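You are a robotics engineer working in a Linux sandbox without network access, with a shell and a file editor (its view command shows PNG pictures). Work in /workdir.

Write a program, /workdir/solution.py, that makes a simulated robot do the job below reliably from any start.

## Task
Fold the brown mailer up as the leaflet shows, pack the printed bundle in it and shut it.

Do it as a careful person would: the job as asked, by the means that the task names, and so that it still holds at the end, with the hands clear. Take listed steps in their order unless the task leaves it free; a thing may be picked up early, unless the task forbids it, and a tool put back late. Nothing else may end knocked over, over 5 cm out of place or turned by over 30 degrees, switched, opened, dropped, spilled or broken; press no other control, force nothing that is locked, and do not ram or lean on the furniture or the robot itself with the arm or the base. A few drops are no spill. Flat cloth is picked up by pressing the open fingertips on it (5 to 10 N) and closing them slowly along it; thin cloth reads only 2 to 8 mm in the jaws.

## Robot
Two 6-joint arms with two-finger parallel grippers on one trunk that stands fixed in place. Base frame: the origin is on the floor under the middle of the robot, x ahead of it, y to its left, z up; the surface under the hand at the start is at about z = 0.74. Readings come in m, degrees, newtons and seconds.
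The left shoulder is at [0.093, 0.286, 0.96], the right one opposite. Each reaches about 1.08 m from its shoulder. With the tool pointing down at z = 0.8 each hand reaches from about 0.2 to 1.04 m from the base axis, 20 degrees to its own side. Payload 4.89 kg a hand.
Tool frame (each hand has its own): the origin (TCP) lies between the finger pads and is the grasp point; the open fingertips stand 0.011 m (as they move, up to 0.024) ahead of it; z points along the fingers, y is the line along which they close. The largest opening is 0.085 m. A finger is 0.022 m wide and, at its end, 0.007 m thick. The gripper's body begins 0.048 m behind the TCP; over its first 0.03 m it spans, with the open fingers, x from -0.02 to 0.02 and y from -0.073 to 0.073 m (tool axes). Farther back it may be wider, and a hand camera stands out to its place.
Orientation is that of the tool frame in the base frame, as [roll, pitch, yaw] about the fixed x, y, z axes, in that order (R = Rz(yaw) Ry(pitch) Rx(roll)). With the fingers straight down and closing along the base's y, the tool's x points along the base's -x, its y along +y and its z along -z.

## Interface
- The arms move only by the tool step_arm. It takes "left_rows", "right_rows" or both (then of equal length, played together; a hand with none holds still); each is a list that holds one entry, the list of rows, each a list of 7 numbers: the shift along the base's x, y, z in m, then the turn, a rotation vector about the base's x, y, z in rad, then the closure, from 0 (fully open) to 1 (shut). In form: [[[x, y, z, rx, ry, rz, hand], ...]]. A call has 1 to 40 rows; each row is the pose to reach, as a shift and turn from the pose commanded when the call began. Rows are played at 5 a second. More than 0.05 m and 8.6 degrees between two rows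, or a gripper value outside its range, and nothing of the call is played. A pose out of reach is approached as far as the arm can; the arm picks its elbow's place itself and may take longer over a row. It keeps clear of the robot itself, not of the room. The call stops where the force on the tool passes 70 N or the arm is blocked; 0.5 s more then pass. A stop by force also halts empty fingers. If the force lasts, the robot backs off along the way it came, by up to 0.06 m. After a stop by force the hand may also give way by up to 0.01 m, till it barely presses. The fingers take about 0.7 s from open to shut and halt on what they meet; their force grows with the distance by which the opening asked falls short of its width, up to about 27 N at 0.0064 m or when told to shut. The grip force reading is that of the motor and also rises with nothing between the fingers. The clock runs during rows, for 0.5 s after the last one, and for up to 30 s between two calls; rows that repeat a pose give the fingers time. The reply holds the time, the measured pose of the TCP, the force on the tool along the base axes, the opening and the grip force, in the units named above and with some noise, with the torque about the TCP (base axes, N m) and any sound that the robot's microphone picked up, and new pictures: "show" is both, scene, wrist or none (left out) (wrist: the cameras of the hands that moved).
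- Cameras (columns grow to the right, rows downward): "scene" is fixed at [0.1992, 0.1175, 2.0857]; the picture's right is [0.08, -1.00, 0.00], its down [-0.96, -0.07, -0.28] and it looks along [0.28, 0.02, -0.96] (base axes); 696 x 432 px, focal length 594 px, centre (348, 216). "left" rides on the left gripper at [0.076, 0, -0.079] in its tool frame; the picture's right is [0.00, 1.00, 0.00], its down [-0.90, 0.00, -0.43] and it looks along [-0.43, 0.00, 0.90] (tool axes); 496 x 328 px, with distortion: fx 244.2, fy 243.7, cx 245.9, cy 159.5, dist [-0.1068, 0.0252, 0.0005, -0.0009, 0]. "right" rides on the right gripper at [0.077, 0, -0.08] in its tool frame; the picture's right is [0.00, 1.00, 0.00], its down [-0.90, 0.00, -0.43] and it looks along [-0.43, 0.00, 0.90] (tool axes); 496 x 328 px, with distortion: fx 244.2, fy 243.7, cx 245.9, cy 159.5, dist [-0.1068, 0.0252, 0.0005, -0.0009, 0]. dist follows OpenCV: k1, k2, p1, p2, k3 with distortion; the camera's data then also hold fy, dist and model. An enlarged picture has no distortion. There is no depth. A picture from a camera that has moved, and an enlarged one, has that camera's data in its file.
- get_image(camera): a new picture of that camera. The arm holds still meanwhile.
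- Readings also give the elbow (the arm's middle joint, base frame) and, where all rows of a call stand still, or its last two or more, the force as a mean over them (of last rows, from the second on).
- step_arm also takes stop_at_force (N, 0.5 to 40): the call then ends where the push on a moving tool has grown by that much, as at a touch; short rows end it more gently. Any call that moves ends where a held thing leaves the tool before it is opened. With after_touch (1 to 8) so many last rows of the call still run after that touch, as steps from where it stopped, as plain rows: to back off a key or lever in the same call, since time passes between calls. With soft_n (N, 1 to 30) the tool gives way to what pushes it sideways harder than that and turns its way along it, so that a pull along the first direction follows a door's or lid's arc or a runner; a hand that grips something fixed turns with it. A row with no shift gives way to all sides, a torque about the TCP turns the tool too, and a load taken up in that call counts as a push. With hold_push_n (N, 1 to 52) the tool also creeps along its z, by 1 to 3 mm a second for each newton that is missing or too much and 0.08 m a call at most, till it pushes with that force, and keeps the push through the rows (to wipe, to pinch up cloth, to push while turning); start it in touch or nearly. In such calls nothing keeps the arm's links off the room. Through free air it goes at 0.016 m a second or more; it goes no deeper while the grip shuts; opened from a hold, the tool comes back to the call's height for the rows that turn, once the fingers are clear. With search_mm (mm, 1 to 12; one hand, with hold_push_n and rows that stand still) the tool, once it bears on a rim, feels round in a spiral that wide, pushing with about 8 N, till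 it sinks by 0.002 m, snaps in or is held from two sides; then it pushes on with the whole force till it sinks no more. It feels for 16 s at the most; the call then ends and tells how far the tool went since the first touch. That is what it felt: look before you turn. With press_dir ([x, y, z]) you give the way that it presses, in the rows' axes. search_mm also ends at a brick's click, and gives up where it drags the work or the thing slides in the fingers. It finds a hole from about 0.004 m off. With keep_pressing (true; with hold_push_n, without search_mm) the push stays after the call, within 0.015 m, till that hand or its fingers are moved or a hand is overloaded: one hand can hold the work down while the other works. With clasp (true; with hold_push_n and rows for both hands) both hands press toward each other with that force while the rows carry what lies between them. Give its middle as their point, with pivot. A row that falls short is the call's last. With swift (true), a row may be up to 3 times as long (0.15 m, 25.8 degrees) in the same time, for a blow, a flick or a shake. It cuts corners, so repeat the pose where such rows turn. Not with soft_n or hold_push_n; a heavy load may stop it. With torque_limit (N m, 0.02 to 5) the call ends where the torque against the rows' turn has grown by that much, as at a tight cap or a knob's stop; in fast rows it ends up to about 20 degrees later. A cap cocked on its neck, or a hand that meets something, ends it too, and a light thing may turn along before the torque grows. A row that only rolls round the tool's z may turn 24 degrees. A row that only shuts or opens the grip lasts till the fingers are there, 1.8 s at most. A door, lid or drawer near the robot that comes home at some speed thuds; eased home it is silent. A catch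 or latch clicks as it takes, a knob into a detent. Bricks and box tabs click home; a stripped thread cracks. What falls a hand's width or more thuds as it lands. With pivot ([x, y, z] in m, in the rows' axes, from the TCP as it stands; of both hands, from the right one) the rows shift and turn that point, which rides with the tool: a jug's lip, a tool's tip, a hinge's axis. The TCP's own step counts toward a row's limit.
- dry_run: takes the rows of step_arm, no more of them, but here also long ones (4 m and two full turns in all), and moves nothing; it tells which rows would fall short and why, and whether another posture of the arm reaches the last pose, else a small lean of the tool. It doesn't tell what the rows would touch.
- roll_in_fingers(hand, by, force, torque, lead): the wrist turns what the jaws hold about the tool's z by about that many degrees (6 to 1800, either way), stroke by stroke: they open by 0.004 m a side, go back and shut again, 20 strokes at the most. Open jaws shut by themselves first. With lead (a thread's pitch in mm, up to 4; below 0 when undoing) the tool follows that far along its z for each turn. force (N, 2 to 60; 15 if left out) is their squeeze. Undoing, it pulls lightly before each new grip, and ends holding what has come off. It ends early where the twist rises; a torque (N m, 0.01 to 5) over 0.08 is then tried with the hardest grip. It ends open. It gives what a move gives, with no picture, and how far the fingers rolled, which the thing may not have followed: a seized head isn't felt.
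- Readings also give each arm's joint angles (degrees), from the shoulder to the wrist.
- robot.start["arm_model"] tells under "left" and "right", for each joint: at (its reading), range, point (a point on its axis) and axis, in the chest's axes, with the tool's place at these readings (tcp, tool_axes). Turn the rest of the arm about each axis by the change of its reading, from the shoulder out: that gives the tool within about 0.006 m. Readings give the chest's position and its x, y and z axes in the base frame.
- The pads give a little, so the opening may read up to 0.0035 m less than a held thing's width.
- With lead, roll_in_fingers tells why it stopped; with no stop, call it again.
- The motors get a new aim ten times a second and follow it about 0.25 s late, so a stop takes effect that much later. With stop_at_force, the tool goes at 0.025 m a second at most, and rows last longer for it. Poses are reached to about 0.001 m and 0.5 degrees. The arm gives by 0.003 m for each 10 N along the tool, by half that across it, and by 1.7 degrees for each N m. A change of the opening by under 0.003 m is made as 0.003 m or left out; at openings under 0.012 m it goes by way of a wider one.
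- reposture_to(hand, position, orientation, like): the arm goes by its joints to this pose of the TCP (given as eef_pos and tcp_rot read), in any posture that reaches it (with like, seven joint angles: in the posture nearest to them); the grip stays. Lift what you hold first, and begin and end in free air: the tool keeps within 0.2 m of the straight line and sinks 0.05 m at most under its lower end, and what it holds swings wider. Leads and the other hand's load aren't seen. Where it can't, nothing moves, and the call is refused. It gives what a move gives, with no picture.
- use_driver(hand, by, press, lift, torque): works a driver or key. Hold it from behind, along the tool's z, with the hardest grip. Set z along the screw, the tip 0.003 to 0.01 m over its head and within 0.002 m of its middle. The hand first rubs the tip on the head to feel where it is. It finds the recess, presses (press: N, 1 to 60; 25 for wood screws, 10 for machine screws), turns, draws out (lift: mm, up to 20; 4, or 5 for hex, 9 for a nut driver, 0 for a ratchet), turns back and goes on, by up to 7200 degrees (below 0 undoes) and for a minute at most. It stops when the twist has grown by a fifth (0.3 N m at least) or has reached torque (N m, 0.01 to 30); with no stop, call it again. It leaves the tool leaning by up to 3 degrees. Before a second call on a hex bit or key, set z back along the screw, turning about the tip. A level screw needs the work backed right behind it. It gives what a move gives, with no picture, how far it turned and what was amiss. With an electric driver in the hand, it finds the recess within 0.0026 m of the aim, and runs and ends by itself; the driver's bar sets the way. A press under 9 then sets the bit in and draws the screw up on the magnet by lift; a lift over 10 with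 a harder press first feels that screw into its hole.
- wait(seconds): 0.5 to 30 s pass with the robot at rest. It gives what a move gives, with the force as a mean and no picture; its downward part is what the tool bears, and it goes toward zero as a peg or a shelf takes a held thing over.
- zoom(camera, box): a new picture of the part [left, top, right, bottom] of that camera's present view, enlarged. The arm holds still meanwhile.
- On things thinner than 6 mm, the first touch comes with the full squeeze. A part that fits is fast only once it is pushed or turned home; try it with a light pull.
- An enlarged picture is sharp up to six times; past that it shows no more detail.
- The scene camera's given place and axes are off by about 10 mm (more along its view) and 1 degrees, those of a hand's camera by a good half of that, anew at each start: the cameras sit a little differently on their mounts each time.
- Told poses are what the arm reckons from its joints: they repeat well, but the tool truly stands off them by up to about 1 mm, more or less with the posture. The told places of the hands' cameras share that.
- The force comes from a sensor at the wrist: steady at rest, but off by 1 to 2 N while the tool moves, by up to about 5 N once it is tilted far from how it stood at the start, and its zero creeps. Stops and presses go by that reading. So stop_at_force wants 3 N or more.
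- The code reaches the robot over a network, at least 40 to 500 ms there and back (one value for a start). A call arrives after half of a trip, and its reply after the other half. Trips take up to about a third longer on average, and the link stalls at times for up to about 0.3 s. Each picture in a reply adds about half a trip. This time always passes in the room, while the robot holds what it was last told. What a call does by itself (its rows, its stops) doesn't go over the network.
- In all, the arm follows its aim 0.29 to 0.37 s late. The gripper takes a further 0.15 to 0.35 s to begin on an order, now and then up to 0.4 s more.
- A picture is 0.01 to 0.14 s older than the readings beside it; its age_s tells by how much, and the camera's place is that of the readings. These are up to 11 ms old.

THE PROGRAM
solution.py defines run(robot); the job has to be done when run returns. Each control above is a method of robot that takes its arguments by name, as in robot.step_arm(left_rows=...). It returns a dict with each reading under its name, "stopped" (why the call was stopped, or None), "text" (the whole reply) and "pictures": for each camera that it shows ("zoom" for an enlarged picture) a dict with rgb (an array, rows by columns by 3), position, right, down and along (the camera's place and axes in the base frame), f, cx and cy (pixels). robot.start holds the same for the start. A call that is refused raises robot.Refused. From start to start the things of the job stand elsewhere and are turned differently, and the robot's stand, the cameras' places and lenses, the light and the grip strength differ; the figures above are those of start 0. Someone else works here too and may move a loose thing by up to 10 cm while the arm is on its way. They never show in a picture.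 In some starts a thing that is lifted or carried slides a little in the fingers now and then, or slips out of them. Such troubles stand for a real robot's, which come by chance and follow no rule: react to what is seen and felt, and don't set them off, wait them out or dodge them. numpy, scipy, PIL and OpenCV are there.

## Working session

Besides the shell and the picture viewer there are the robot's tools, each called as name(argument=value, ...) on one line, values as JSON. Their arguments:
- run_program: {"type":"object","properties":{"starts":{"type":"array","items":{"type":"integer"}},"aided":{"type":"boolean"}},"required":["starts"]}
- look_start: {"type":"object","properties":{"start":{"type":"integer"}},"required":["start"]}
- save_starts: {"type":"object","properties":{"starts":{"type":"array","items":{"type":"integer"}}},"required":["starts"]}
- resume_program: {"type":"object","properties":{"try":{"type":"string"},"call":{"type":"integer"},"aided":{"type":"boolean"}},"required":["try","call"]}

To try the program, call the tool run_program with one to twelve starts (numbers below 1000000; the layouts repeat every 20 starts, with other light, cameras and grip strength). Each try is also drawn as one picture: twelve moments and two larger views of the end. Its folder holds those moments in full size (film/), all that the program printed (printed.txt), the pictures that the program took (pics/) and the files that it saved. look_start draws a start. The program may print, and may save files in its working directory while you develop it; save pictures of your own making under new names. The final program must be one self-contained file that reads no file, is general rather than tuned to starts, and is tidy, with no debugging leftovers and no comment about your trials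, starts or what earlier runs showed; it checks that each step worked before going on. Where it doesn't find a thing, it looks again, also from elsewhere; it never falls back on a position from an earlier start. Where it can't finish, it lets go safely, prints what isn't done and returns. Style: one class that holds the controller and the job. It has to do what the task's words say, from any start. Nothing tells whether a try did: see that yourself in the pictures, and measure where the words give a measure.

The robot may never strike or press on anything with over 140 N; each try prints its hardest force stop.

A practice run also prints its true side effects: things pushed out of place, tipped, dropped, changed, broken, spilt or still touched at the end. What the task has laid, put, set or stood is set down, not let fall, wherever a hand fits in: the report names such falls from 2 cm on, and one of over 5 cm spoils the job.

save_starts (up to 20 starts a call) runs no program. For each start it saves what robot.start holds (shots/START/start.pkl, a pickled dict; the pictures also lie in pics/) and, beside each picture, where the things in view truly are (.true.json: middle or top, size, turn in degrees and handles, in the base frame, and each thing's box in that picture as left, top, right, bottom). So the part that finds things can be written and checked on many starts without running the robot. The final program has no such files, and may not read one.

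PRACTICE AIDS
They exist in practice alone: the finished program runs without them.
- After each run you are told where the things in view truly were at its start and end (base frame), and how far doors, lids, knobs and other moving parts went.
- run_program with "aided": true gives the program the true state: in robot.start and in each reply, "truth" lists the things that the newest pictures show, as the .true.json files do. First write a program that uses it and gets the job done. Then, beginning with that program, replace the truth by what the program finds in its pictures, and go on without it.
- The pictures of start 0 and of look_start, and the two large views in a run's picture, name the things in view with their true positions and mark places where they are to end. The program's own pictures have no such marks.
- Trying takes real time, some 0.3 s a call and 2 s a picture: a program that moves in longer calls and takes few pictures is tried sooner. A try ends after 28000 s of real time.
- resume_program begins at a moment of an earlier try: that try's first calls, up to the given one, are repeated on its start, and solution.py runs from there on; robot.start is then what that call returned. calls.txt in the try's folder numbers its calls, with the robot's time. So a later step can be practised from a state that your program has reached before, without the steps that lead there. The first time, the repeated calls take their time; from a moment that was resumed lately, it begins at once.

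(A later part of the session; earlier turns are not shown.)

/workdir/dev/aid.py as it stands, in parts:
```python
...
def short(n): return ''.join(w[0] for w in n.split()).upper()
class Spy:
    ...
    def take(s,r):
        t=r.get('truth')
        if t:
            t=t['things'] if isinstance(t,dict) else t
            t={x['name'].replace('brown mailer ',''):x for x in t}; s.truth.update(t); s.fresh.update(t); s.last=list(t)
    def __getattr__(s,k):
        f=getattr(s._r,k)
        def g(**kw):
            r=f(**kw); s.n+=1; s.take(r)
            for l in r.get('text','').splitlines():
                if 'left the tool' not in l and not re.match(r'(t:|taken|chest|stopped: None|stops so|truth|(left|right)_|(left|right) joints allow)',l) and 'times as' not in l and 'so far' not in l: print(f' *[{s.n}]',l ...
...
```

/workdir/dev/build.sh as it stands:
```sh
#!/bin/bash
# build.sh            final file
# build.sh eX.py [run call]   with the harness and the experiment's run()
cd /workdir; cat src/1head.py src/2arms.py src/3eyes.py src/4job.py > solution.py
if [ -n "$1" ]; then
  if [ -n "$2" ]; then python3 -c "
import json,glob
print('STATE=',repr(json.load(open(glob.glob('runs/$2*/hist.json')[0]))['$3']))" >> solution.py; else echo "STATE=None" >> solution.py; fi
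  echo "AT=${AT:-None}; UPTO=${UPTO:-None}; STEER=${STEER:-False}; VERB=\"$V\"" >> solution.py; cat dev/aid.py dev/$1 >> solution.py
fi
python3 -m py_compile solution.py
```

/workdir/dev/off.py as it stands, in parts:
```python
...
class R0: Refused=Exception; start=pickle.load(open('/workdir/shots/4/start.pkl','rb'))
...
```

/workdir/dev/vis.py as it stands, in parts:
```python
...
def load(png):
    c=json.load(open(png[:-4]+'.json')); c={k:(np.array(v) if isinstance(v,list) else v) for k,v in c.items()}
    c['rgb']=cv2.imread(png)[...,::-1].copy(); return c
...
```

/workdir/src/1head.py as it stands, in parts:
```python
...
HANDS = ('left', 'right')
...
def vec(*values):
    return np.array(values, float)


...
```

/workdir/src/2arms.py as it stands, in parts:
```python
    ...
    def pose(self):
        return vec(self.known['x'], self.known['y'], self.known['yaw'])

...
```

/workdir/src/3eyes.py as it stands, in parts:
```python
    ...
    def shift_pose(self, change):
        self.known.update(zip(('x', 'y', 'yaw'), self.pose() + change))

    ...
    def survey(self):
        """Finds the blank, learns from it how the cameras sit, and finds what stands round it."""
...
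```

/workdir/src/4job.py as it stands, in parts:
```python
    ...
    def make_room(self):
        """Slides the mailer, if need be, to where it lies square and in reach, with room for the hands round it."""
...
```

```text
truly, at the end (base frame, m): brown mailer left wall top middle [0.469, 0.328, 0.794], turned to 94.7 degrees (shut 90.0, open 0.0); brown mailer right wall top middle [0.461, 0.08, 0.794], turned to 94.1 degrees (shut 90.0, open 0.0); brown mailer left outer wall middle [0.469, 0.332, 0.768], turned to 89.5 degrees (shut 90.0, open 0.0); brown mailer left lid wing middle [0.469, 0.32, 0.773], turned to 88.8 degrees (shut 90.0, open 0.0); brown mailer right lid wing middle [0.462, 0.088, 0.773], turned to 88.8 degrees (shut 90.0, open 0.0); brown mailer right outer wall middle [0.461, 0.077, 0.768], turned to 89.5 degrees (shut 90.0, open 0.0); brown mailer left inner wall middle [0.469, 0.324, 0.768], turned to 84.5 degrees (shut 90.0, open 0.0); brown mailer right inner wall middle [0.461, 0.084, 0.768], turned to 85.2 degrees (shut 90.0, open 0.0); brown mailer lid middle [0.465, 0.204, 0.792], turned to 91.2 degrees (shut 90.0, open 0.0); brown mailer back wall middle [0.516, 0.203, 0.768], turned to 91.2 degrees (shut 90.0, open 0.0); brown mailer front wall middle [0.413, 0.206, 0.768], turned to 89.2 degrees (shut 90.0, open 0.0); brown mailer tuck flap middle [0.416, 0.206, 0.767], turned to 88.3 degrees (shut 90.0, open 0.0); bundle board middle [0.374, -0.176, 0.743], turned -81.0 degrees; mailer leaflet middle [0.767, 0.193, 0.873], turned -94.0 degrees
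truly, parts that move: brown mailer left back ear turns from 90 (shut) to 0 (open) degrees: 0 at the start, -28.2 to 154.2 on the way, 89.5 at the end; brown mailer left lid wing turns from 90 (shut) to 0 (open) degrees: 0 at the start, -1.5 to 150.3 on the way, 88.8 at the end; brown mailer left inner wall turns from 90 (shut) to 0 (open) degrees: 0 at the start, -18.1 to 109.6 on the way, 84.5 at the end; brown mailer left wall top turns from 90 (shut) to 0 (open) degrees: 0 at the start, -13.6 to 99 on the way, 94.7 at the end; brown mailer left outer wall turns from 90 (shut) to 0 (open) degrees: -0 at the start, -0 to 90.5 on the way, 89.5 at the end; brown mailer right lid wing turns from 90 (shut) to 0 (open) degrees: 0 at the start, -0.4 to 148.3 on the way, 88.8 at the end; brown mailer right back ear turns from 90 (shut) to 0 (open) degrees: 0 at the start, -28.2 to 153.2 on the way, 89.4 at the end; brown mailer right inner wall turns from 90 (shut) to 0 (open) degrees: 0 at the start, 0 to 109.5 on the way, 85.2 at the end
The mailer is folded, packed and shut.

start 129: the program ran to its end; ended at 757 s after 395 calls; force stops 0; side effects: none; picture: runs/081_start129/film.png
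truly, at the start (base frame, m): brown mailer middle [0.417, 0.185, 0.741], turned -66.0 degrees; printed bundle middle [0.449, -0.151, 0.766], turned 3.0 degrees; brown mailer inside top [0.42, 0.187, 0.743], turned -66.0 degrees; bundle board middle [0.449, -0.151, 0.743], turned -87.0 degrees; brown mailer right inner wall middle [0.502, -0.01, 0.741], turned to 0.0 degrees (shut 90.0, open 0.0); brown mailer right wall top middle [0.49, 0.017, 0.741], turned to 0.0 degrees (shut 90.0, open 0.0); brown mailer left lid wing middle [0.505, 0.371, 0.741], turned to 0.0 degrees (shut 90.0, open 0.0); brown mailer right outer wall middle [0.478, 0.044, 0.741], turned to -0.0 degrees (shut 90.0, open 0.0); brown mailer right back ear middle [0.545, 0.082, 0.741], turned to 0.0 degrees (shut 90.0, open 0.0); brown mailer right front ear middle [0.405, 0.021, 0.741], turned to -0.0 degrees (shut 90.0, open 0.0); brown mailer tuck flap middle [0.625, 0.276, 0.741], turned to -0.0 degrees (shut 90.0, open 0.0); mailer leaflet middle [0.812, 0.222, 0.873], turned -91.0 degrees; brown mailer right lid wing middle [0.613, 0.124, 0.741], turned to 0.0 degrees (shut 90.0, open 0.0); brown mailer left back ear middle [0.428, 0.35, 0.741], turned to 0.0 degrees (shut 90.0, open 0.0); brown mailer lid middle [0.558, 0.247, 0.741], turned to -0.0 degrees (shut 90.0, open 0.0); brown mailer back wall middle [0.488, 0.217, 0.741], turned to -0.0 degrees (shut 90.0, open 0.0)
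truly, at the end (base frame, m): brown mailer right wall top middle [0.473, 0.089, 0.794], turned to 93.9 degrees (shut 90.0, open 0.0); brown mailer left wall top middle [0.469, 0.338, 0.794], turned to 94.7 degrees (shut 90.0, open 0.0); brown mailer right outer wall middle [0.473, 0.086, 0.768], turned to 89.5 degrees (shut 90.0, open 0.0); brown mailer right lid wing middle [0.473, 0.097, 0.773], turned to 88.8 degrees (shut 90.0, open 0.0); brown mailer left outer wall middle [0.469, 0.341, 0.768], turned to 89.5 degrees (shut 90.0, open 0.0); brown mailer left lid wing middle [0.47, 0.33, 0.773], turned to 88.8 degrees (shut 90.0, open 0.0); brown mailer right inner wall middle [0.473, 0.093, 0.768], turned to 85.3 degrees (shut 90.0, open 0.0); brown mailer left inner wall middle [0.469, 0.334, 0.768], turned to 84.5 degrees (shut 90.0, open 0.0); brown mailer lid middle [0.472, 0.213, 0.792], turned to 91.3 degrees (shut 90.0, open 0.0); bundle board middle [0.449, -0.151, 0.743], turned -87.0 degrees; brown mailer back wall middle [0.522, 0.214, 0.768], turned to 91.3 degrees (shut 90.0, open 0.0); brown mailer front wall middle [0.419, 0.213, 0.768], turned to 89.2 degrees (shut 90.0, open 0.0); brown mailer tuck flap middle [0.422, 0.213, 0.767], turned to 88.2 degrees (shut 90.0, open 0.0); mailer leaflet middle [0.814, 0.223, 0.873], turned -90.0 degrees
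truly, parts that move: brown mailer right inner wall turns from 90 (shut) to 0 (open) degrees: 0 at the start, -17.7 to 110.4 on the way, 85.3 at the end; brown mailer right wall top turns from 90 (shut) to 0 (open) degrees: 0 at the start, -12.6 to 98.5 on the way, 93.9 at the end; brown mailer left lid wing turns from 90 (shut) to 0 (open) degrees: 0 at the start, -0.8 to 146.6 on the way, 88.8 at the end; brown mailer right outer wall turns from 90 (shut) to 0 (open) degrees: -0 at the start, -0 to 90.5 on the way, 89.5 at the end; brown mailer right back ear turns from 90 (shut) to 0 (open) degrees: 0 at the start, -27.9 to 154.6 on the way, 89.4 at the end; brown mailer right front ear turns from 90 (shut) to 0 (open) degrees: -0 at the start, -71.5 to 164.8 on the way, 89.4 at the end; brown mailer tuck flap turns from 90 (shut) to 0 (open) degrees: -0 at the start, -0 to 144.2 on the way, 88.2 at the end; brown mailer right lid wing turns from 90 (shut) to 0 (open) degrees: 0 at the start, -0.4 to 147 on the way, 88.8 at the end
The mailer is folded, packed and shut.

start 133: the program ran to its end; ended at 741 s after 390 calls; force stops 0; side effects: none; picture: runs/081_start133/film.png
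truly, at the start (base frame, m): brown mailer middle [0.382, 0.1, 0.741], turned -73.0 degrees; printed bundle middle [0.429, -0.266, 0.766], turned -33.0 degrees; brown mailer inside top [0.386, 0.101, 0.743], turned -73.0 degrees; brown mailer right inner wall middle [0.443, -0.104, 0.741], turned to 0.0 degrees (shut 90.0, open 0.0); bundle board middle [0.429, -0.266, 0.743], turned -123.0 degrees; brown mailer right wall top middle [0.435, -0.076, 0.741], turned to 0.0 degrees (shut 90.0, open 0.0); brown mailer right back ear middle [0.497, -0.018, 0.741], turned to 0.0 degrees (shut 90.0, open 0.0); brown mailer right outer wall middle [0.426, -0.048, 0.741], turned to -0.0 degrees (shut 90.0, open 0.0); brown mailer right lid wing middle [0.57, 0.015, 0.741], turned to 0.0 degrees (shut 90.0, open 0.0); brown mailer right front ear middle [0.351, -0.062, 0.741], turned to -0.0 degrees (shut 90.0, open 0.0); brown mailer left lid wing middle [0.492, 0.274, 0.741], turned to 0.0 degrees (shut 90.0, open 0.0); brown mailer tuck flap middle [0.6, 0.165, 0.741], turned to -0.0 degrees (shut 90.0, open 0.0); mailer leaflet middle [0.815, 0.044, 0.873], turned -82.0 degrees; brown mailer back wall middle [0.457, 0.122, 0.741], turned to -0.0 degrees (shut 90.0, open 0.0); brown mailer lid middle [0.53, 0.144, 0.741], turned to -0.0 degrees (shut 90.0, open 0.0); brown mailer left back ear middle [0.414, 0.262, 0.741], turned to 0.0 degrees (shut 90.0, open 0.0)
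truly, at the end (base frame, m): brown mailer right wall top middle [0.467, 0.074, 0.794], turned to 94.1 degrees (shut 90.0, open 0.0); brown mailer left wall top middle [0.469, 0.322, 0.794], turned to 94.7 degrees (shut 90.0, open 0.0); brown mailer right lid wing middle [0.467, 0.082, 0.774], turned to 88.8 degrees (shut 90.0, open 0.0); brown mailer left lid wing middle [0.469, 0.314, 0.774], turned to 88.8 degrees (shut 90.0, open 0.0); brown mailer right outer wall middle [0.467, 0.07, 0.768], turned to 89.5 degrees (shut 90.0, open 0.0); brown mailer left outer wall middle [0.469, 0.326, 0.768], turned to 89.5 degrees (shut 90.0, open 0.0); brown mailer right inner wall middle [0.467, 0.078, 0.768], turned to 85.1 degrees (shut 90.0, open 0.0); brown mailer left inner wall middle [0.469, 0.318, 0.768], turned to 84.5 degrees (shut 90.0, open 0.0); brown mailer lid middle [0.468, 0.198, 0.793], turned to 90.7 degrees (shut 90.0, open 0.0); brown mailer back wall middle [0.519, 0.198, 0.768], turned to 91.1 degrees (shut 90.0, open 0.0); brown mailer tuck flap middle [0.419, 0.198, 0.768], turned to 88.9 degrees (shut 90.0, open 0.0); brown mailer front wall middle [0.416, 0.198, 0.768], turned to 89.3 degrees (shut 90.0, open 0.0); bundle board middle [0.429, -0.266, 0.743], turned -123.0 degrees; mailer leaflet middle [0.815, 0.044, 0.873], turned -82.0 degrees
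truly, parts that move: brown mailer right inner wall turns from 90 (shut) to 0 (open) degrees: 0 at the start, 0 to 109.2 on the way, 85.1 at the end; brown mailer right wall top turns from 90 (shut) to 0 (open) degrees: 0 at the start, 0 to 99 on the way, 94.1 at the end; brown mailer right back ear turns from 90 (shut) to 0 (open) degrees: 0 at the start, -27.8 to 153.2 on the way, 89.4 at the end; brown mailer right outer wall turns from 90 (shut) to 0 (open) degrees: -0 at the start, -0 to 90.5 on the way, 89.5 at the end; brown mailer right lid wing turns from 90 (shut) to 0 (open) degrees: 0 at the start, -0.3 to 145.3 on the way, 88.8 at the end; brown mailer right front ear turns from 90 (shut) to 0 (open) degrees: -0 at the start, -27.9 to 156.5 on the way, 89.4 at the end; brown mailer left lid wing turns from 90 (shut) to 0 (open) degrees: 0 at the start, -1.5 to 147.8 on the way, 88.8 at the end; brown mailer tuck flap turns from 90 (shut) to 0 (open) degrees: -0 at the start, -0 to 141.7 on the way, 88.9 at the end
The mailer is folded, packed and shut.

start 134: the program ran to its end; ended at 773 s after 377 calls; force stops 0; side effects: none; picture: runs/081_start134/film.png
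truly, at the start (base frame, m): brown mailer middle [0.453, 0.221, 0.741], turned -98.0 degrees; printed bundle middle [0.514, -0.095, 0.766], turned 67.0 degrees; brown mailer inside top [0.457, 0.22, 0.743], turned -98.0 degrees; bundle board middle [0.514, -0.095, 0.743], turned -23.0 degrees; brown mailer right lid wing middle [0.587, 0.065, 0.741], turned to 0.0 degrees (shut 90.0, open 0.0); brown mailer right back ear middle [0.507, 0.065, 0.741], turned to 0.0 degrees (shut 90.0, open 0.0); brown mailer right inner wall middle [0.422, 0.01, 0.741], turned to 0.0 degrees (shut 90.0, open 0.0); brown mailer right wall top middle [0.426, 0.039, 0.741], turned to 0.0 degrees (shut 90.0, open 0.0); brown mailer left inner wall middle [0.484, 0.431, 0.741], turned to 0.0 degrees (shut 90.0, open 0.0); brown mailer right outer wall middle [0.431, 0.068, 0.741], turned to -0.0 degrees (shut 90.0, open 0.0); brown mailer left wall top middle [0.48, 0.403, 0.741], turned to 0.0 degrees (shut 90.0, open 0.0); brown mailer left back ear middle [0.55, 0.354, 0.741], turned to 0.0 degrees (shut 90.0, open 0.0); brown mailer left outer wall middle [0.475, 0.373, 0.741], turned to -0.0 degrees (shut 90.0, open 0.0); brown mailer left lid wing middle [0.626, 0.332, 0.741], turned to 0.0 degrees (shut 90.0, open 0.0); brown mailer left front ear middle [0.398, 0.377, 0.741], turned to -0.0 degrees (shut 90.0, open 0.0); brown mailer right front ear middle [0.356, 0.087, 0.741], turned to -0.0 degrees (shut 90.0, open 0.0)
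truly, at the end (base frame, m): brown mailer right wall top middle [0.481, 0.224, 0.794], turned to 93.9 degrees (shut 90.0, open 0.0); brown mailer left wall top middle [0.475, 0.472, 0.794], turned to 94.7 degrees (shut 90.0, open 0.0); brown mailer left outer wall middle [0.475, 0.476, 0.768], turned to 89.5 degrees (shut 90.0, open 0.0); brown mailer right outer wall middle [0.481, 0.221, 0.768], turned to 89.5 degrees (shut 90.0, open 0.0); brown mailer left lid wing middle [0.476, 0.464, 0.773], turned to 88.8 degrees (shut 90.0, open 0.0); brown mailer right lid wing middle [0.482, 0.232, 0.773], turned to 88.8 degrees (shut 90.0, open 0.0); brown mailer left inner wall middle [0.475, 0.468, 0.768], turned to 84.5 degrees (shut 90.0, open 0.0); brown mailer right inner wall middle [0.481, 0.228, 0.768], turned to 85.3 degrees (shut 90.0, open 0.0); brown mailer lid middle [0.478, 0.348, 0.792], turned to 91.3 degrees (shut 90.0, open 0.0); brown mailer back wall middle [0.529, 0.349, 0.768], turned to 91.3 degrees (shut 90.0, open 0.0); brown mailer front wall middle [0.426, 0.347, 0.768], turned to 89.2 degrees (shut 90.0, open 0.0); brown mailer tuck flap middle [0.429, 0.347, 0.767], turned to 88.2 degrees (shut 90.0, open 0.0); bundle board middle [0.514, -0.095, 0.743], turned -23.0 degrees; mailer leaflet middle [0.816, 0.249, 0.873], turned -93.0 degrees
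truly, parts that move: brown mailer right lid wing turns from 90 (shut) to 0 (open) degrees: 0 at the start, 0 to 146.6 on the way, 88.8 at the end; brown mailer right back ear turns from 90 (shut) to 0 (open) degrees: 0 at the start, -32.2 to 152.6 on the way, 89.4 at the end; brown mailer right inner wall turns from 90 (shut) to 0 (open) degrees: 0 at the start, 0 to 109.9 on the way, 85.3 at the end; brown mailer right wall top turns from 90 (shut) to 0 (open) degrees: 0 at the start, 0 to 98.8 on the way, 93.9 at the end; brown mailer left inner wall turns from 90 (shut) to 0 (open) degrees: 0 at the start, 0 to 108.9 on the way, 84.5 at the end; brown mailer right outer wall turns from 90 (shut) to 0 (open) degrees: -0 at the start, -0 to 90.6 on the way, 89.5 at the end; brown mailer left wall top turns from 90 (shut) to 0 (open) degrees: 0 at the start, 0 to 99 on the way, 94.7 at the end; brown mailer left back ear turns from 90 (shut) to 0 (open) degrees: 0 at the start, -32.2 to 153.1 on the way, 89.5 at the end
The mailer is folded, packed and shut.

start 138: the program ran to its end; ended at 728 s after 387 calls; force stops 0; side effects: none; picture: runs/081_start138/film.png
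truly, at the start (base frame, m): brown mailer middle [0.387, 0.219, 0.741], turned -105.0 degrees; printed bundle middle [0.44, -0.156, 0.766], turned 150.0 degrees; brown mailer inside top [0.391, 0.218, 0.743], turned -105.0 degrees; brown mailer left inner wall middle [0.44, 0.425, 0.741], turned to 0.0 degrees (shut 90.0, open 0.0); brown mailer left back ear middle [0.498, 0.341, 0.741], turned to 0.0 degrees (shut 90.0, open 0.0); brown mailer left wall top middle [0.433, 0.397, 0.741], turned to 0.0 degrees (shut 90.0, open 0.0); brown mailer left lid wing middle [0.571, 0.311, 0.741], turned to 0.0 degrees (shut 90.0, open 0.0); brown mailer left outer wall middle [0.425, 0.368, 0.741], turned to -0.0 degrees (shut 90.0, open 0.0); bundle board middle [0.44, -0.156, 0.743], turned 60.0 degrees; brown mailer right lid wing middle [0.503, 0.049, 0.741], turned to 0.0 degrees (shut 90.0, open 0.0); brown mailer left front ear middle [0.349, 0.38, 0.741], turned to -0.0 degrees (shut 90.0, open 0.0); brown mailer right back ear middle [0.424, 0.058, 0.741], turned to 0.0 degrees (shut 90.0, open 0.0); brown mailer right inner wall middle [0.333, 0.013, 0.741], turned to 0.0 degrees (shut 90.0, open 0.0); brown mailer right wall top middle [0.341, 0.041, 0.741], turned to 0.0 degrees (shut 90.0, open 0.0); mailer leaflet middle [0.781, 0.188, 0.873], turned -80.0 degrees; brown mailer right outer wall middle [0.348, 0.07, 0.741], turned to -0.0 degrees (shut 90.0, open 0.0)
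truly, at the end (base frame, m): brown mailer right wall top middle [0.468, 0.122, 0.794], turned to 94.3 degrees (shut 90.0, open 0.0); brown mailer left wall top middle [0.478, 0.37, 0.794], turned to 94.7 degrees (shut 90.0, open 0.0); brown mailer right outer wall middle [0.468, 0.119, 0.768], turned to 89.5 degrees (shut 90.0, open 0.0); brown mailer right lid wing middle [0.469, 0.13, 0.773], turned to 88.8 degrees (shut 90.0, open 0.0); brown mailer left outer wall middle [0.478, 0.374, 0.768], turned to 89.5 degrees (shut 90.0, open 0.0); brown mailer left lid wing middle [0.478, 0.362, 0.773], turned to 88.8 degrees (shut 90.0, open 0.0); brown mailer right inner wall middle [0.468, 0.126, 0.768], turned to 84.9 degrees (shut 90.0, open 0.0); brown mailer left inner wall middle [0.478, 0.366, 0.768], turned to 84.5 degrees (shut 90.0, open 0.0); brown mailer lid middle [0.473, 0.246, 0.792], turned to 91.2 degrees (shut 90.0, open 0.0); brown mailer back wall middle [0.524, 0.244, 0.768], turned to 91.4 degrees (shut 90.0, open 0.0); brown mailer front wall middle [0.421, 0.248, 0.768], turned to 89.1 degrees (shut 90.0, open 0.0); brown mailer tuck flap middle [0.424, 0.248, 0.767], turned to 88.3 degrees (shut 90.0, open 0.0); bundle board middle [0.44, -0.156, 0.743], turned 60.0 degrees; mailer leaflet middle [0.781, 0.188, 0.873], turned -80.0 degrees
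truly, parts that move: brown mailer left inner wall turns from 90 (shut) to 0 (open) degrees: 0 at the start, -14.2 to 110.3 on the way, 84.5 at the end; brown mailer left back ear turns from 90 (shut) to 0 (open) degrees: 0 at the start, -27.8 to 152.4 on the way, 89.5 at the end; brown mailer left wall top turns from 90 (shut) to 0 (open) degrees: 0 at the start, -11.5 to 98.6 on the way, 94.7 at the end; brown mailer left lid wing turns from 90 (shut) to 0 (open) degrees: 0 at the start, -1.2 to 147.9 on the way, 88.8 at the end; brown mailer left outer wall turns from 90 (shut) to 0 (open) degrees: -0 at the start, -0 to 90.4 on the way, 89.5 at the end; brown mailer right lid wing turns from 90 (shut) to 0 (open) degrees: 0 at the start, -0.1 to 145.8 on the way, 88.8 at the end; brown mailer left front ear turns from 90 (shut) to 0 (open) degrees: -0 at the start, -27.1 to 153.3 on the way, 89.4 at the end; brown mailer right back ear turns from 90 (shut) to 0 (open) degrees: 0 at the start, -27.8 to 150.6 on the way, 89.5 at the end
The mailer is folded, packed and shut.
```

```bash
cd /workdir && cp -r src dev/src_081; python3 - <<'EOF'
import cv2,glob,numpy as np
ims=[]
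for d in sorted(glob.glob('/workdir/runs/081_*')):
    f=sorted(glob.glob(d+'/film/*.png'))
    im=cv2.imread(f[-1]); im=cv2.resize(im,(400,250),interpolation=cv2.INTER_AREA); cv2.putText(im,d[-3:],(4,18),0,.6,(0,255,255),2); ims.append(im)
ims+= [ims[0]*0]*2
cv2.imwrite('/workdir/dev/a.png',np.vstack([np.hstack(ims[i:i+4]) for i in range(0,12,4)]))
EOF
ls runs/081_start127 runs/081_start127/film; ls runs/081_start127/pics | wc -l; ls runs/081_start127/pics | head -8
```

```text
runs/081_start127:
calls.txt
film
film.png
pics
printed.txt
solution.py

runs/081_start127/film:
00_0s.png
01_16s.png
02_45s.png
03_88s.png
04_114s.png
05_165s.png
06_212s.png
07_280s.png
08_357s.png
09_495s.png
10_616s.png
11_740s.png
282
000_left.json
000_left.png
000_right.json
000_right.png
000_scene.json
000_scene.png
001_left.json
001_left.png
```

View /workdir/dev/a.png

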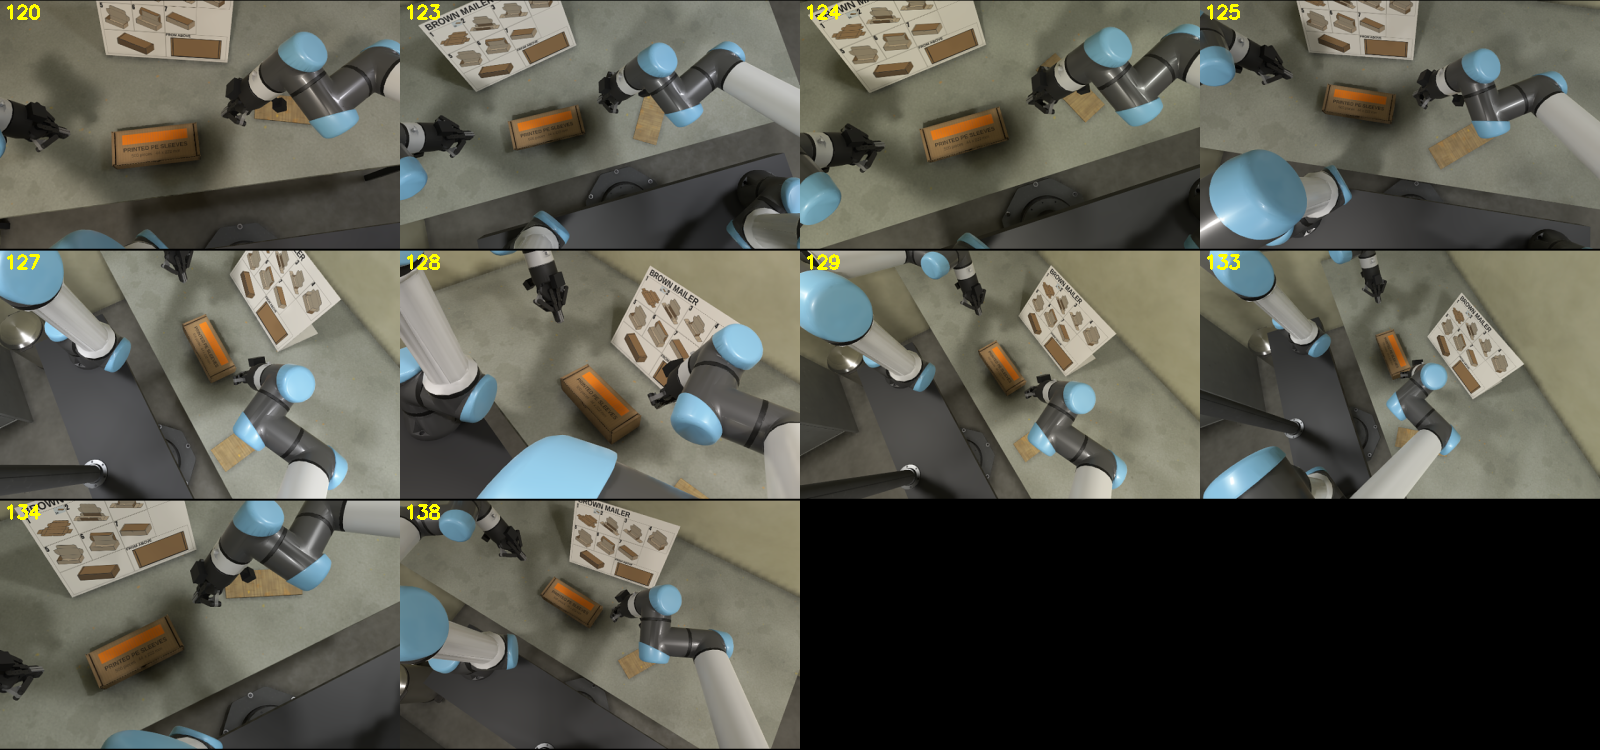

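View /workdir/runs/081_start127/film.png

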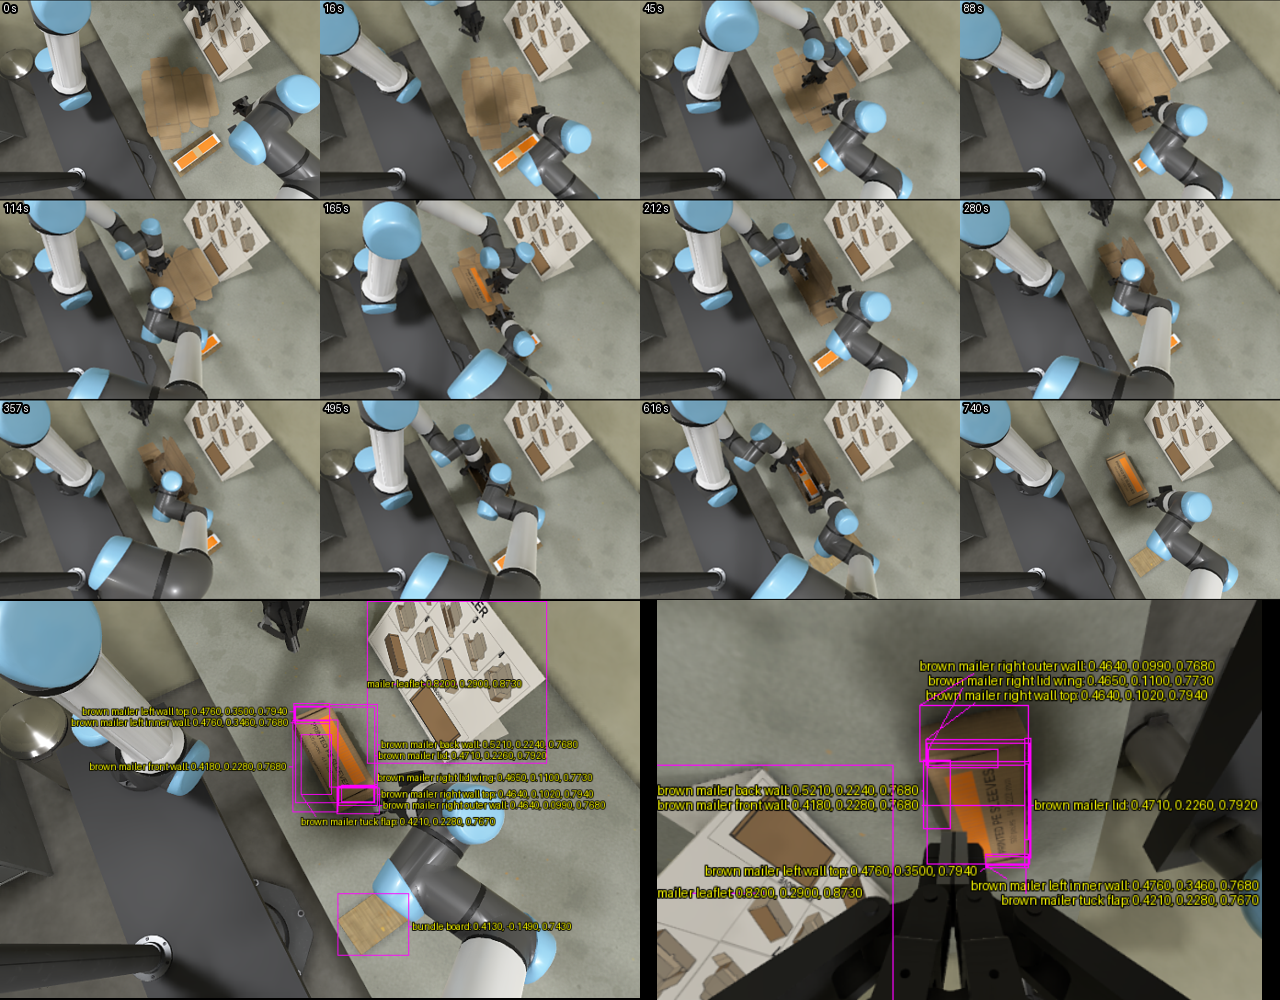

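```bash
cd /workdir && ls runs/081_start127/pics | sed -n 7,36p | tr '\n' ' '; cat runs/081_start127/pics/004_left.json | tr -d ' \n' | cut -c1-700; echo; head -30 runs/081_start127/calls.txt | tr '\n' ';'
```

```text
001_left.json 001_left.png 002_right.json 002_right.png 003_scene.json 003_scene.png 006_left.json 006_left.png 007_right.json 007_right.png 009_left.json 009_left.png 010_right.json 010_right.png 012_left.json 012_left.png 013_right.json 013_right.png 016_left.json 016_left.png 017_right.json 017_right.png 020_left.json 020_left.png 021_right.json 021_right.png 022_left.json 022_left.png 023_right.json 023_right.png 
1 0.1 s get_image;2 0.2 s get_image;3 0.4 s get_image;4 5.4 s step_arm;5 5.5 s get_image;6 5.7 s get_image;7 7.7 s step_arm;8 7.8 s get_image;9 7.9 s get_image;10 10.3 s step_arm;11 10.4 s get_image;12 10.5 s get_image;13 13.1 s step_arm;14 13.2 s get_image;15 13.4 s get_image;16 16.3 s step_arm;17 16.4 s get_image;18 16.6 s get_image;19 21.1 s get_image;20 21.2 s get_image;21 25.3 s step_arm;22 25.4 s get_image;23 25.7 s get_image;24 27.4 s step_arm;25 29.0 s step_arm;26 33.3 s step_arm;27 34.7 s step_arm;28 37.8 s step_arm;29 38.0 s get_image;30 38.1 s get_image;cat: runs/081_start127/pics/004_left.json: No such file or directory
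```

```bash
cd /workdir && cat runs/081_start127/pics/006_left.json | tr -d ' \n' | cut -c1-700; echo; cat > dev/replay.py <<'EOF'
"replay of a plain run's pictures: the hands go exactly where they are told, pictures come from the folder in order"
import sys; sys.path.insert(0,'/workdir/dev')
from off import *
class Tape:
    Refused=type('Refused',(Exception,),{})
    def __init__(s,run):
        s.files=[f for f in sorted(glob.glob(f'/workdir/runs/{run}/pics/*.json')) if '/000_' not in f and 'true' not in f]; s.i=0; s.start=dict(R0.start)
    def get_image(s,camera):
        f=s.files[s.i]; s.i+=1; assert camera in f,(camera,f)
        d=json.load(open(f)); d['rgb']=cv2.imread(f[:-4]+'png')[...,::-1]; s.last=f
        return {'pictures':{camera:d}}
class Replay(MailerJob):
    def play(s,rows,options):
        for g in rows: s.aim.update(g)
        s.reading=dict(s.reading)
        for h in HANDS:
            p,r,o=s.aim[h]; s.reading.update({h+'_eef_pos':p/1000,h+'_tcp_rot':r.as_euler('xyz',degrees=True),h+'_width':o/1000})
    def border(s,pictures,way):
        s.P=pictures; return super().border(pictures,way)
if __name__=='__main__':
    for run in sys.argv[1:]:
        s=Replay(Tape(run)); s.survey(); print(run,s.pose(),s.limits,vec(*s.board))
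        s.drag=lambda way:(print('  drag to',way[-1]),s.shift_pose(way[-1]-s.pose()))
        pickle.dump((s.known,s.limits,s.P),open(f'/tmp/{run}.pkl','wb')); s.make_room()
EOF
python3 dev/replay.py 081_start127 081_start129
```

```text
{"position":[0.4817,0.2944,1.1426],"right":[-0.0025,1.0,-0.004],"down":[0.9027,0.004,0.4303],"along":[0.4303,-0.0026,-0.9027],"f":244.2,"cx":245.9,"cy":159.5,"fy":243.7,"dist":[-0.1068,0.0252,0.0005,-0.0009,0],"model":"radial","age_s":0.023}

081_start127 [ 412.4  139.3 -111.2] {-1: (np.float64(275.0902146443455), np.float64(-0.004999999999999907)), 1: (np.float64(695.2500331724029), np.float64(0.08000000000000046))} [ 412.9 -148.     6.    46.     0.3]
  drag to [440. 212. -90.]
081_start129 [417.8 186.2 -66.8] {-1: (np.float64(276.45088179769186), np.float64(0.007500000000000104)), 1: (np.float64(718.1236741893151), np.float64(0.020000000000000406))} [ 447.  -149.8    2.    46.     0.3]
  drag to [456. 204. -90.]
```

```bash
cd /workdir && python3 - <<'EOF'
import cv2,glob,numpy as np
for run,box in (('127',(0.76,0.12,0.82,0.3)),('129',(0.6,0.15,0.72,0.36))):
    F=sorted(glob.glob(f'runs/081_start{run}/film/*.png')); I=[cv2.imread(f,0).astype('f4') for f in F]; h,w=I[0].shape
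    x0,y0,x1,y1=int(box[0]*w),int(box[1]*h),int(box[2]*w),int(box[3]*h); T=I[-1][y0:y1,x0:x1]
    print(run,(h,w),[(f.split('_')[-1][:-4],tuple(int(v) for v in np.array(cv2.minMaxLoc(r:=cv2.matchTemplate(i[y0-12:y1+12,x0-12:x1+12],T,cv2.TM_CCOEFF_NORMED))[3])-12),round(float(r.max()),2)) for f,i in zip(F,I)])
EOF
python3 - <<'EOF'
import cv2,glob,numpy as np
F=sorted(glob.glob('/workdir/runs/081_start127/film/*.png'))
ims=[]
for k in (0,2,3,4,5,6):
    i=cv2.imread(F[k]); h,w=i.shape[:2]; c=cv2.resize(i[:int(h*.6),int(w*.45):int(w*.9)],(450,375),interpolation=cv2.INTER_CUBIC); cv2.putText(c,F[k].split('_')[-1][:-4],(4,18),0,.6,(0,255,255),2); ims.append(c)
cv2.imwrite('/workdir/dev/a.png',np.vstack([np.hstack(ims[:3]),np.hstack(ims[3:])]))
EOF
```

```text
  File "<stdin>", line 5
SyntaxError: assignment expression cannot be used in a comprehension iterable expression
```

View /workdir/dev/a.png

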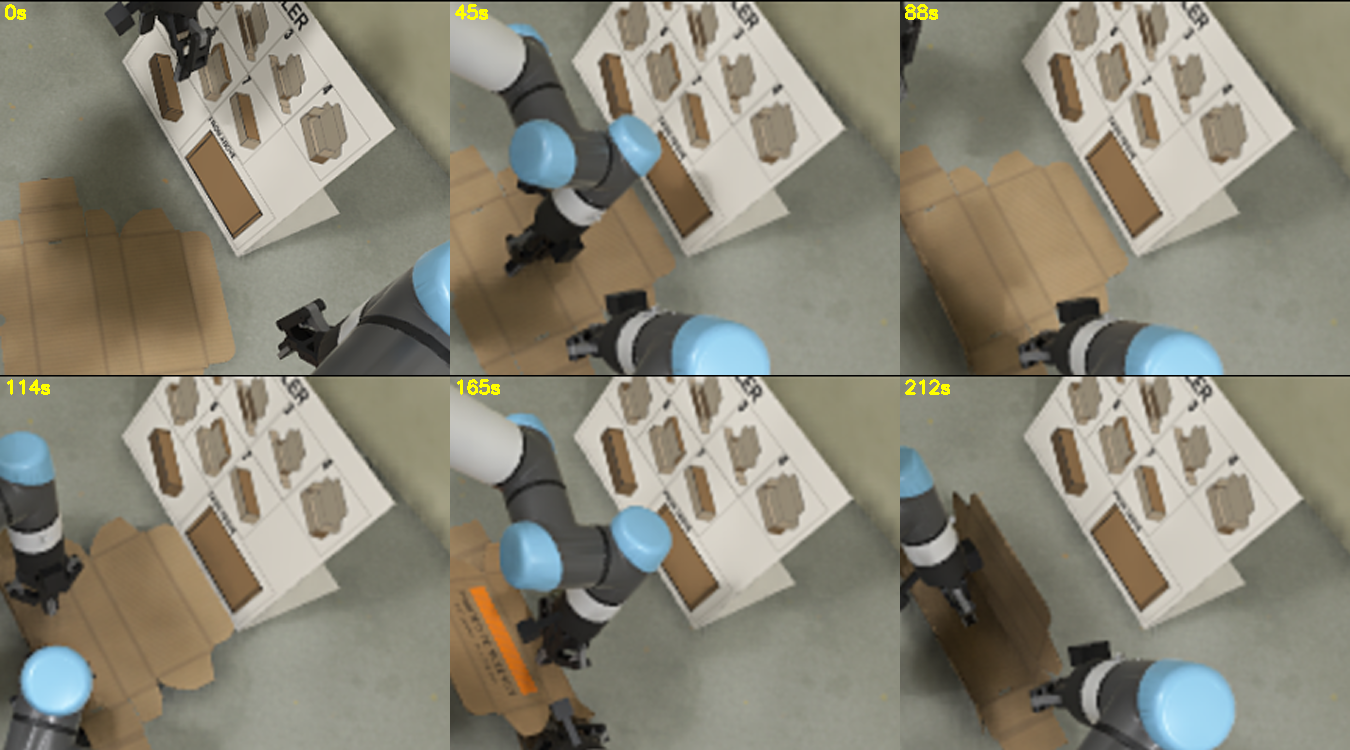

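```bash
cd /workdir && python3 - <<'EOF'
s=open('dev/aid.py').read()
s=s.replace("t={x['name'].replace('brown mailer ',''):x for x in t}; s.truth.update(t)","""t={x['name'].replace('brown mailer ',''):x for x in t}
            for k in ('mailer leaflet','bundle board'):
                if k in t and k in s.truth and (d:=np.abs(np.subtract(t[k]['centre'],s.truth[k]['centre'])).max()*1000)>.6: print(f' <{k[-7:]} moved {d:.1f} by call {s.n}>',end='')
            for k in t:
                if k.endswith('ear') and t[k]['now']<-40: print(f" <{short(k)} {t[k]['now']:.0f} at {s.n}>",end='')
            s.truth.update(t)""")
open('dev/aid.py','w').write(s)
EOF
cat dev/e1.py; UPTO=6 dev/build.sh e1.py
```

```text
def run(robot):
    s=Dev(robot); s.STEER=STEER; s.V=VERB; s.at=getattr(s,'at',0) if AT is None else AT
    for k,(n,st,cr) in list(enumerate(s.steps()))[s.at:UPTO]:
        if not s.attempt(st,cr):
            print('FAIL',s.robot.n,n); [robot.get_image(camera=c) for c in CAMERAS]; return
        s.at=k+1; s.snap(n)
```

run_program(starts=[127,129], aided=true)

```text
start 127: the program ran to its end; ended at 277 s after 129 calls; force stops 0; side effects: none; picture: runs/082_start127/film.png
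truly, at the start (base frame, m): brown mailer middle [0.412, 0.14, 0.741], turned -111.0 degrees; printed bundle middle [0.413, -0.149, 0.766], turned -174.0 degrees; brown mailer inside top [0.416, 0.138, 0.743], turned -111.0 degrees; mailer leaflet middle [0.812, 0.29, 0.873], turned -95.0 degrees; brown mailer left lid wing middle [0.606, 0.209, 0.741], turned to 0.0 degrees (shut 90.0, open 0.0); brown mailer left back ear middle [0.537, 0.248, 0.741], turned to 0.0 degrees (shut 90.0, open 0.0); brown mailer left inner wall middle [0.489, 0.338, 0.741], turned to 0.0 degrees (shut 90.0, open 0.0); brown mailer left wall top middle [0.479, 0.311, 0.741], turned to 0.0 degrees (shut 90.0, open 0.0); brown mailer left outer wall middle [0.468, 0.283, 0.741], turned to -0.0 degrees (shut 90.0, open 0.0); brown mailer right lid wing middle [0.508, -0.042, 0.741], turned to 0.0 degrees (shut 90.0, open 0.0); bundle board middle [0.413, -0.149, 0.743], turned 96.0 degrees; brown mailer right back ear middle [0.43, -0.024, 0.741], turned to 0.0 degrees (shut 90.0, open 0.0); brown mailer lid middle [0.556, 0.084, 0.741], turned to -0.0 degrees (shut 90.0, open 0.0); brown mailer left front ear middle [0.394, 0.304, 0.741], turned to -0.0 degrees (shut 90.0, open 0.0); brown mailer tuck flap middle [0.624, 0.057, 0.741], turned to -0.0 degrees (shut 90.0, open 0.0); brown mailer back wall middle [0.485, 0.111, 0.741], turned to -0.0 degrees (shut 90.0, open 0.0)
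truly, at the end (base frame, m): brown mailer middle [0.466, 0.227, 0.741], turned -91.0 degrees; printed bundle middle [0.413, -0.149, 0.766], turned -174.0 degrees; brown mailer inside top [0.47, 0.226, 0.743], turned -91.0 degrees; brown mailer right lid wing middle [0.528, 0.091, 0.844], turned to 4.8 degrees (shut 90.0, open 0.0); brown mailer left lid wing middle [0.534, 0.361, 0.844], turned to 0.1 degrees (shut 90.0, open 0.0); brown mailer right back ear middle [0.497, 0.102, 0.77], turned to 89.9 degrees (shut 90.0, open 0.0); brown mailer left back ear middle [0.528, 0.371, 0.766], turned to -13.4 degrees (shut 90.0, open 0.0); brown mailer right front ear middle [0.431, 0.104, 0.77], turned to 91.4 degrees (shut 90.0, open 0.0); brown mailer left front ear middle [0.408, 0.373, 0.766], turned to -11.6 degrees (shut 90.0, open 0.0); brown mailer right inner wall middle [0.463, 0.014, 0.742], turned to -0.0 degrees (shut 90.0, open 0.0); brown mailer left inner wall middle [0.469, 0.439, 0.742], turned to -0.0 degrees (shut 90.0, open 0.0); brown mailer right wall top middle [0.463, 0.043, 0.742], turned to 0.4 degrees (shut 90.0, open 0.0); brown mailer left wall top middle [0.469, 0.41, 0.742], turned to 0.0 degrees (shut 90.0, open 0.0); brown mailer tuck flap middle [0.541, 0.225, 0.916], turned to 1.3 degrees (shut 90.0, open 0.0); brown mailer right outer wall middle [0.463, 0.073, 0.742], turned to 0.0 degrees (shut 90.0, open 0.0); brown mailer left outer wall middle [0.468, 0.38, 0.742], turned to 0.0 degrees (shut 90.0, open 0.0)
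truly, parts that move: brown mailer left lid wing turns from 90 (shut) to 0 (open) degrees: 0 at the start, 0 to 0.1 on the way, 0.1 at the end; brown mailer left back ear turns from 90 (shut) to 0 (open) degrees: 0 at the start, -27.8 to 0.1 on the way, -13.4 at the end; brown mailer left inner wall turns from 90 (shut) to 0 (open) degrees: 0 at the start, 0 to 0 on the way, -0 at the end; brown mailer left wall top turns from 90 (shut) to 0 (open) degrees: 0 at the start, 0 to 0.1 on the way, 0 at the end; brown mailer left outer wall turns from 90 (shut) to 0 (open) degrees: -0 at the start, -0 to 3.5 on the way, 0 at the end; brown mailer right lid wing turns from 90 (shut) to 0 (open) degrees: 0 at the start, 0 to 4.8 on the way, 4.8 at the end; brown mailer right back ear turns from 90 (shut) to 0 (open) degrees: 0 at the start, -27.8 to 151 on the way, 89.9 at the end; brown mailer lid turns from 90 (shut) to 0 (open) degrees: -0 at the start, -0 to 4.9 on the way, 0.7 at the end
survey [ 0.2 -0.3  0. ] [ 412.7 -148.     6.    46.     0.2] =0@18 @30  moved 10 -> [437.1 205.1 -93.3] =1@30 FW156>86 =2@54 BW152>88 =3@90 =4@102 @107 -12-13 @112 -12-13 RBE160>90 RFE160>91 =5@129

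start 129: the program ran to its end; ended at 282 s after 141 calls; force stops 0; side effects: none; picture: runs/082_start129/film.png
truly, at the start (base frame, m): brown mailer middle [0.417, 0.185, 0.741], turned -66.0 degrees; printed bundle middle [0.449, -0.151, 0.766], turned 3.0 degrees; brown mailer inside top [0.42, 0.187, 0.743], turned -66.0 degrees; bundle board middle [0.449, -0.151, 0.743], turned -87.0 degrees; brown mailer right inner wall middle [0.502, -0.01, 0.741], turned to 0.0 degrees (shut 90.0, open 0.0); brown mailer right wall top middle [0.49, 0.017, 0.741], turned to 0.0 degrees (shut 90.0, open 0.0); brown mailer left lid wing middle [0.505, 0.371, 0.741], turned to 0.0 degrees (shut 90.0, open 0.0); brown mailer right outer wall middle [0.478, 0.044, 0.741], turned to -0.0 degrees (shut 90.0, open 0.0); brown mailer right back ear middle [0.545, 0.082, 0.741], turned to 0.0 degrees (shut 90.0, open 0.0); brown mailer right front ear middle [0.405, 0.021, 0.741], turned to -0.0 degrees (shut 90.0, open 0.0); brown mailer tuck flap middle [0.625, 0.276, 0.741], turned to -0.0 degrees (shut 90.0, open 0.0); mailer leaflet middle [0.812, 0.222, 0.873], turned -91.0 degrees; brown mailer right lid wing middle [0.613, 0.124, 0.741], turned to 0.0 degrees (shut 90.0, open 0.0); brown mailer left back ear middle [0.428, 0.35, 0.741], turned to 0.0 degrees (shut 90.0, open 0.0); brown mailer lid middle [0.558, 0.247, 0.741], turned to -0.0 degrees (shut 90.0, open 0.0); brown mailer back wall middle [0.488, 0.217, 0.741], turned to -0.0 degrees (shut 90.0, open 0.0)
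truly, at the end (base frame, m): brown mailer middle [0.468, 0.211, 0.741], turned -88.0 degrees; printed bundle middle [0.449, -0.151, 0.766], turned 3.0 degrees; brown mailer inside top [0.472, 0.211, 0.743], turned -88.0 degrees; brown mailer left lid wing middle [0.526, 0.348, 0.845], turned to 0.2 degrees (shut 90.0, open 0.0); brown mailer right lid wing middle [0.537, 0.078, 0.845], turned to -0.0 degrees (shut 90.0, open 0.0); brown mailer left back ear middle [0.522, 0.359, 0.766], turned to -13.9 degrees (shut 90.0, open 0.0); brown mailer right back ear middle [0.505, 0.089, 0.769], turned to 91.0 degrees (shut 90.0, open 0.0); brown mailer right front ear middle [0.44, 0.089, 0.77], turned to 97.5 degrees (shut 90.0, open 0.0); brown mailer right inner wall middle [0.477, -0.002, 0.742], turned to -0.0 degrees (shut 90.0, open 0.0); brown mailer left inner wall middle [0.46, 0.424, 0.742], turned to -0.0 degrees (shut 90.0, open 0.0); brown mailer left front ear middle [0.403, 0.354, 0.766], turned to -12.7 degrees (shut 90.0, open 0.0); brown mailer left wall top middle [0.461, 0.395, 0.742], turned to 0.1 degrees (shut 90.0, open 0.0); brown mailer right wall top middle [0.475, 0.027, 0.742], turned to 0.4 degrees (shut 90.0, open 0.0); brown mailer tuck flap middle [0.539, 0.214, 0.916], turned to 1.3 degrees (shut 90.0, open 0.0); brown mailer left outer wall middle [0.462, 0.365, 0.742], turned to 0.1 degrees (shut 90.0, open 0.0); brown mailer right outer wall middle [0.474, 0.057, 0.742], turned to 0.0 degrees (shut 90.0, open 0.0)
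truly, parts that move: brown mailer right inner wall turns from 90 (shut) to 0 (open) degrees: 0 at the start, 0 to 0 on the way, -0 at the end; brown mailer right wall top turns from 90 (shut) to 0 (open) degrees: 0 at the start, 0 to 0.4 on the way, 0.4 at the end; brown mailer left lid wing turns from 90 (shut) to 0 (open) degrees: 0 at the start, 0 to 0.2 on the way, 0.2 at the end; brown mailer right outer wall turns from 90 (shut) to 0 (open) degrees: -0 at the start, -0 to 2.4 on the way, 0 at the end; brown mailer right back ear turns from 90 (shut) to 0 (open) degrees: 0 at the start, -29 to 152.7 on the way, 91 at the end; brown mailer right front ear turns from 90 (shut) to 0 (open) degrees: -0 at the start, -27.9 to 163.3 on the way, 97.5 at the end; brown mailer tuck flap turns from 90 (shut) to 0 (open) degrees: -0 at the start, -0 to 1.3 on the way, 1.3 at the end; brown mailer right lid wing turns from 90 (shut) to 0 (open) degrees: 0 at the start, 0 to 1.7 on the way, -0 at the end
survey [ 0.8  0.8 -0.4] [ 447.7 -149.8    2.5   46.     0.3] =0@18 @30  moved 11 -> [446.1 194.5 -85.3] =1@40 FW156> @65 87 moved 6 -> [457.8 195.2 -89.1] =2@66 BW152>88 =3@102 =4@114 @119 -13-14 @124 -13-14 RBE160>91 RFE160>98 =5@141
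```

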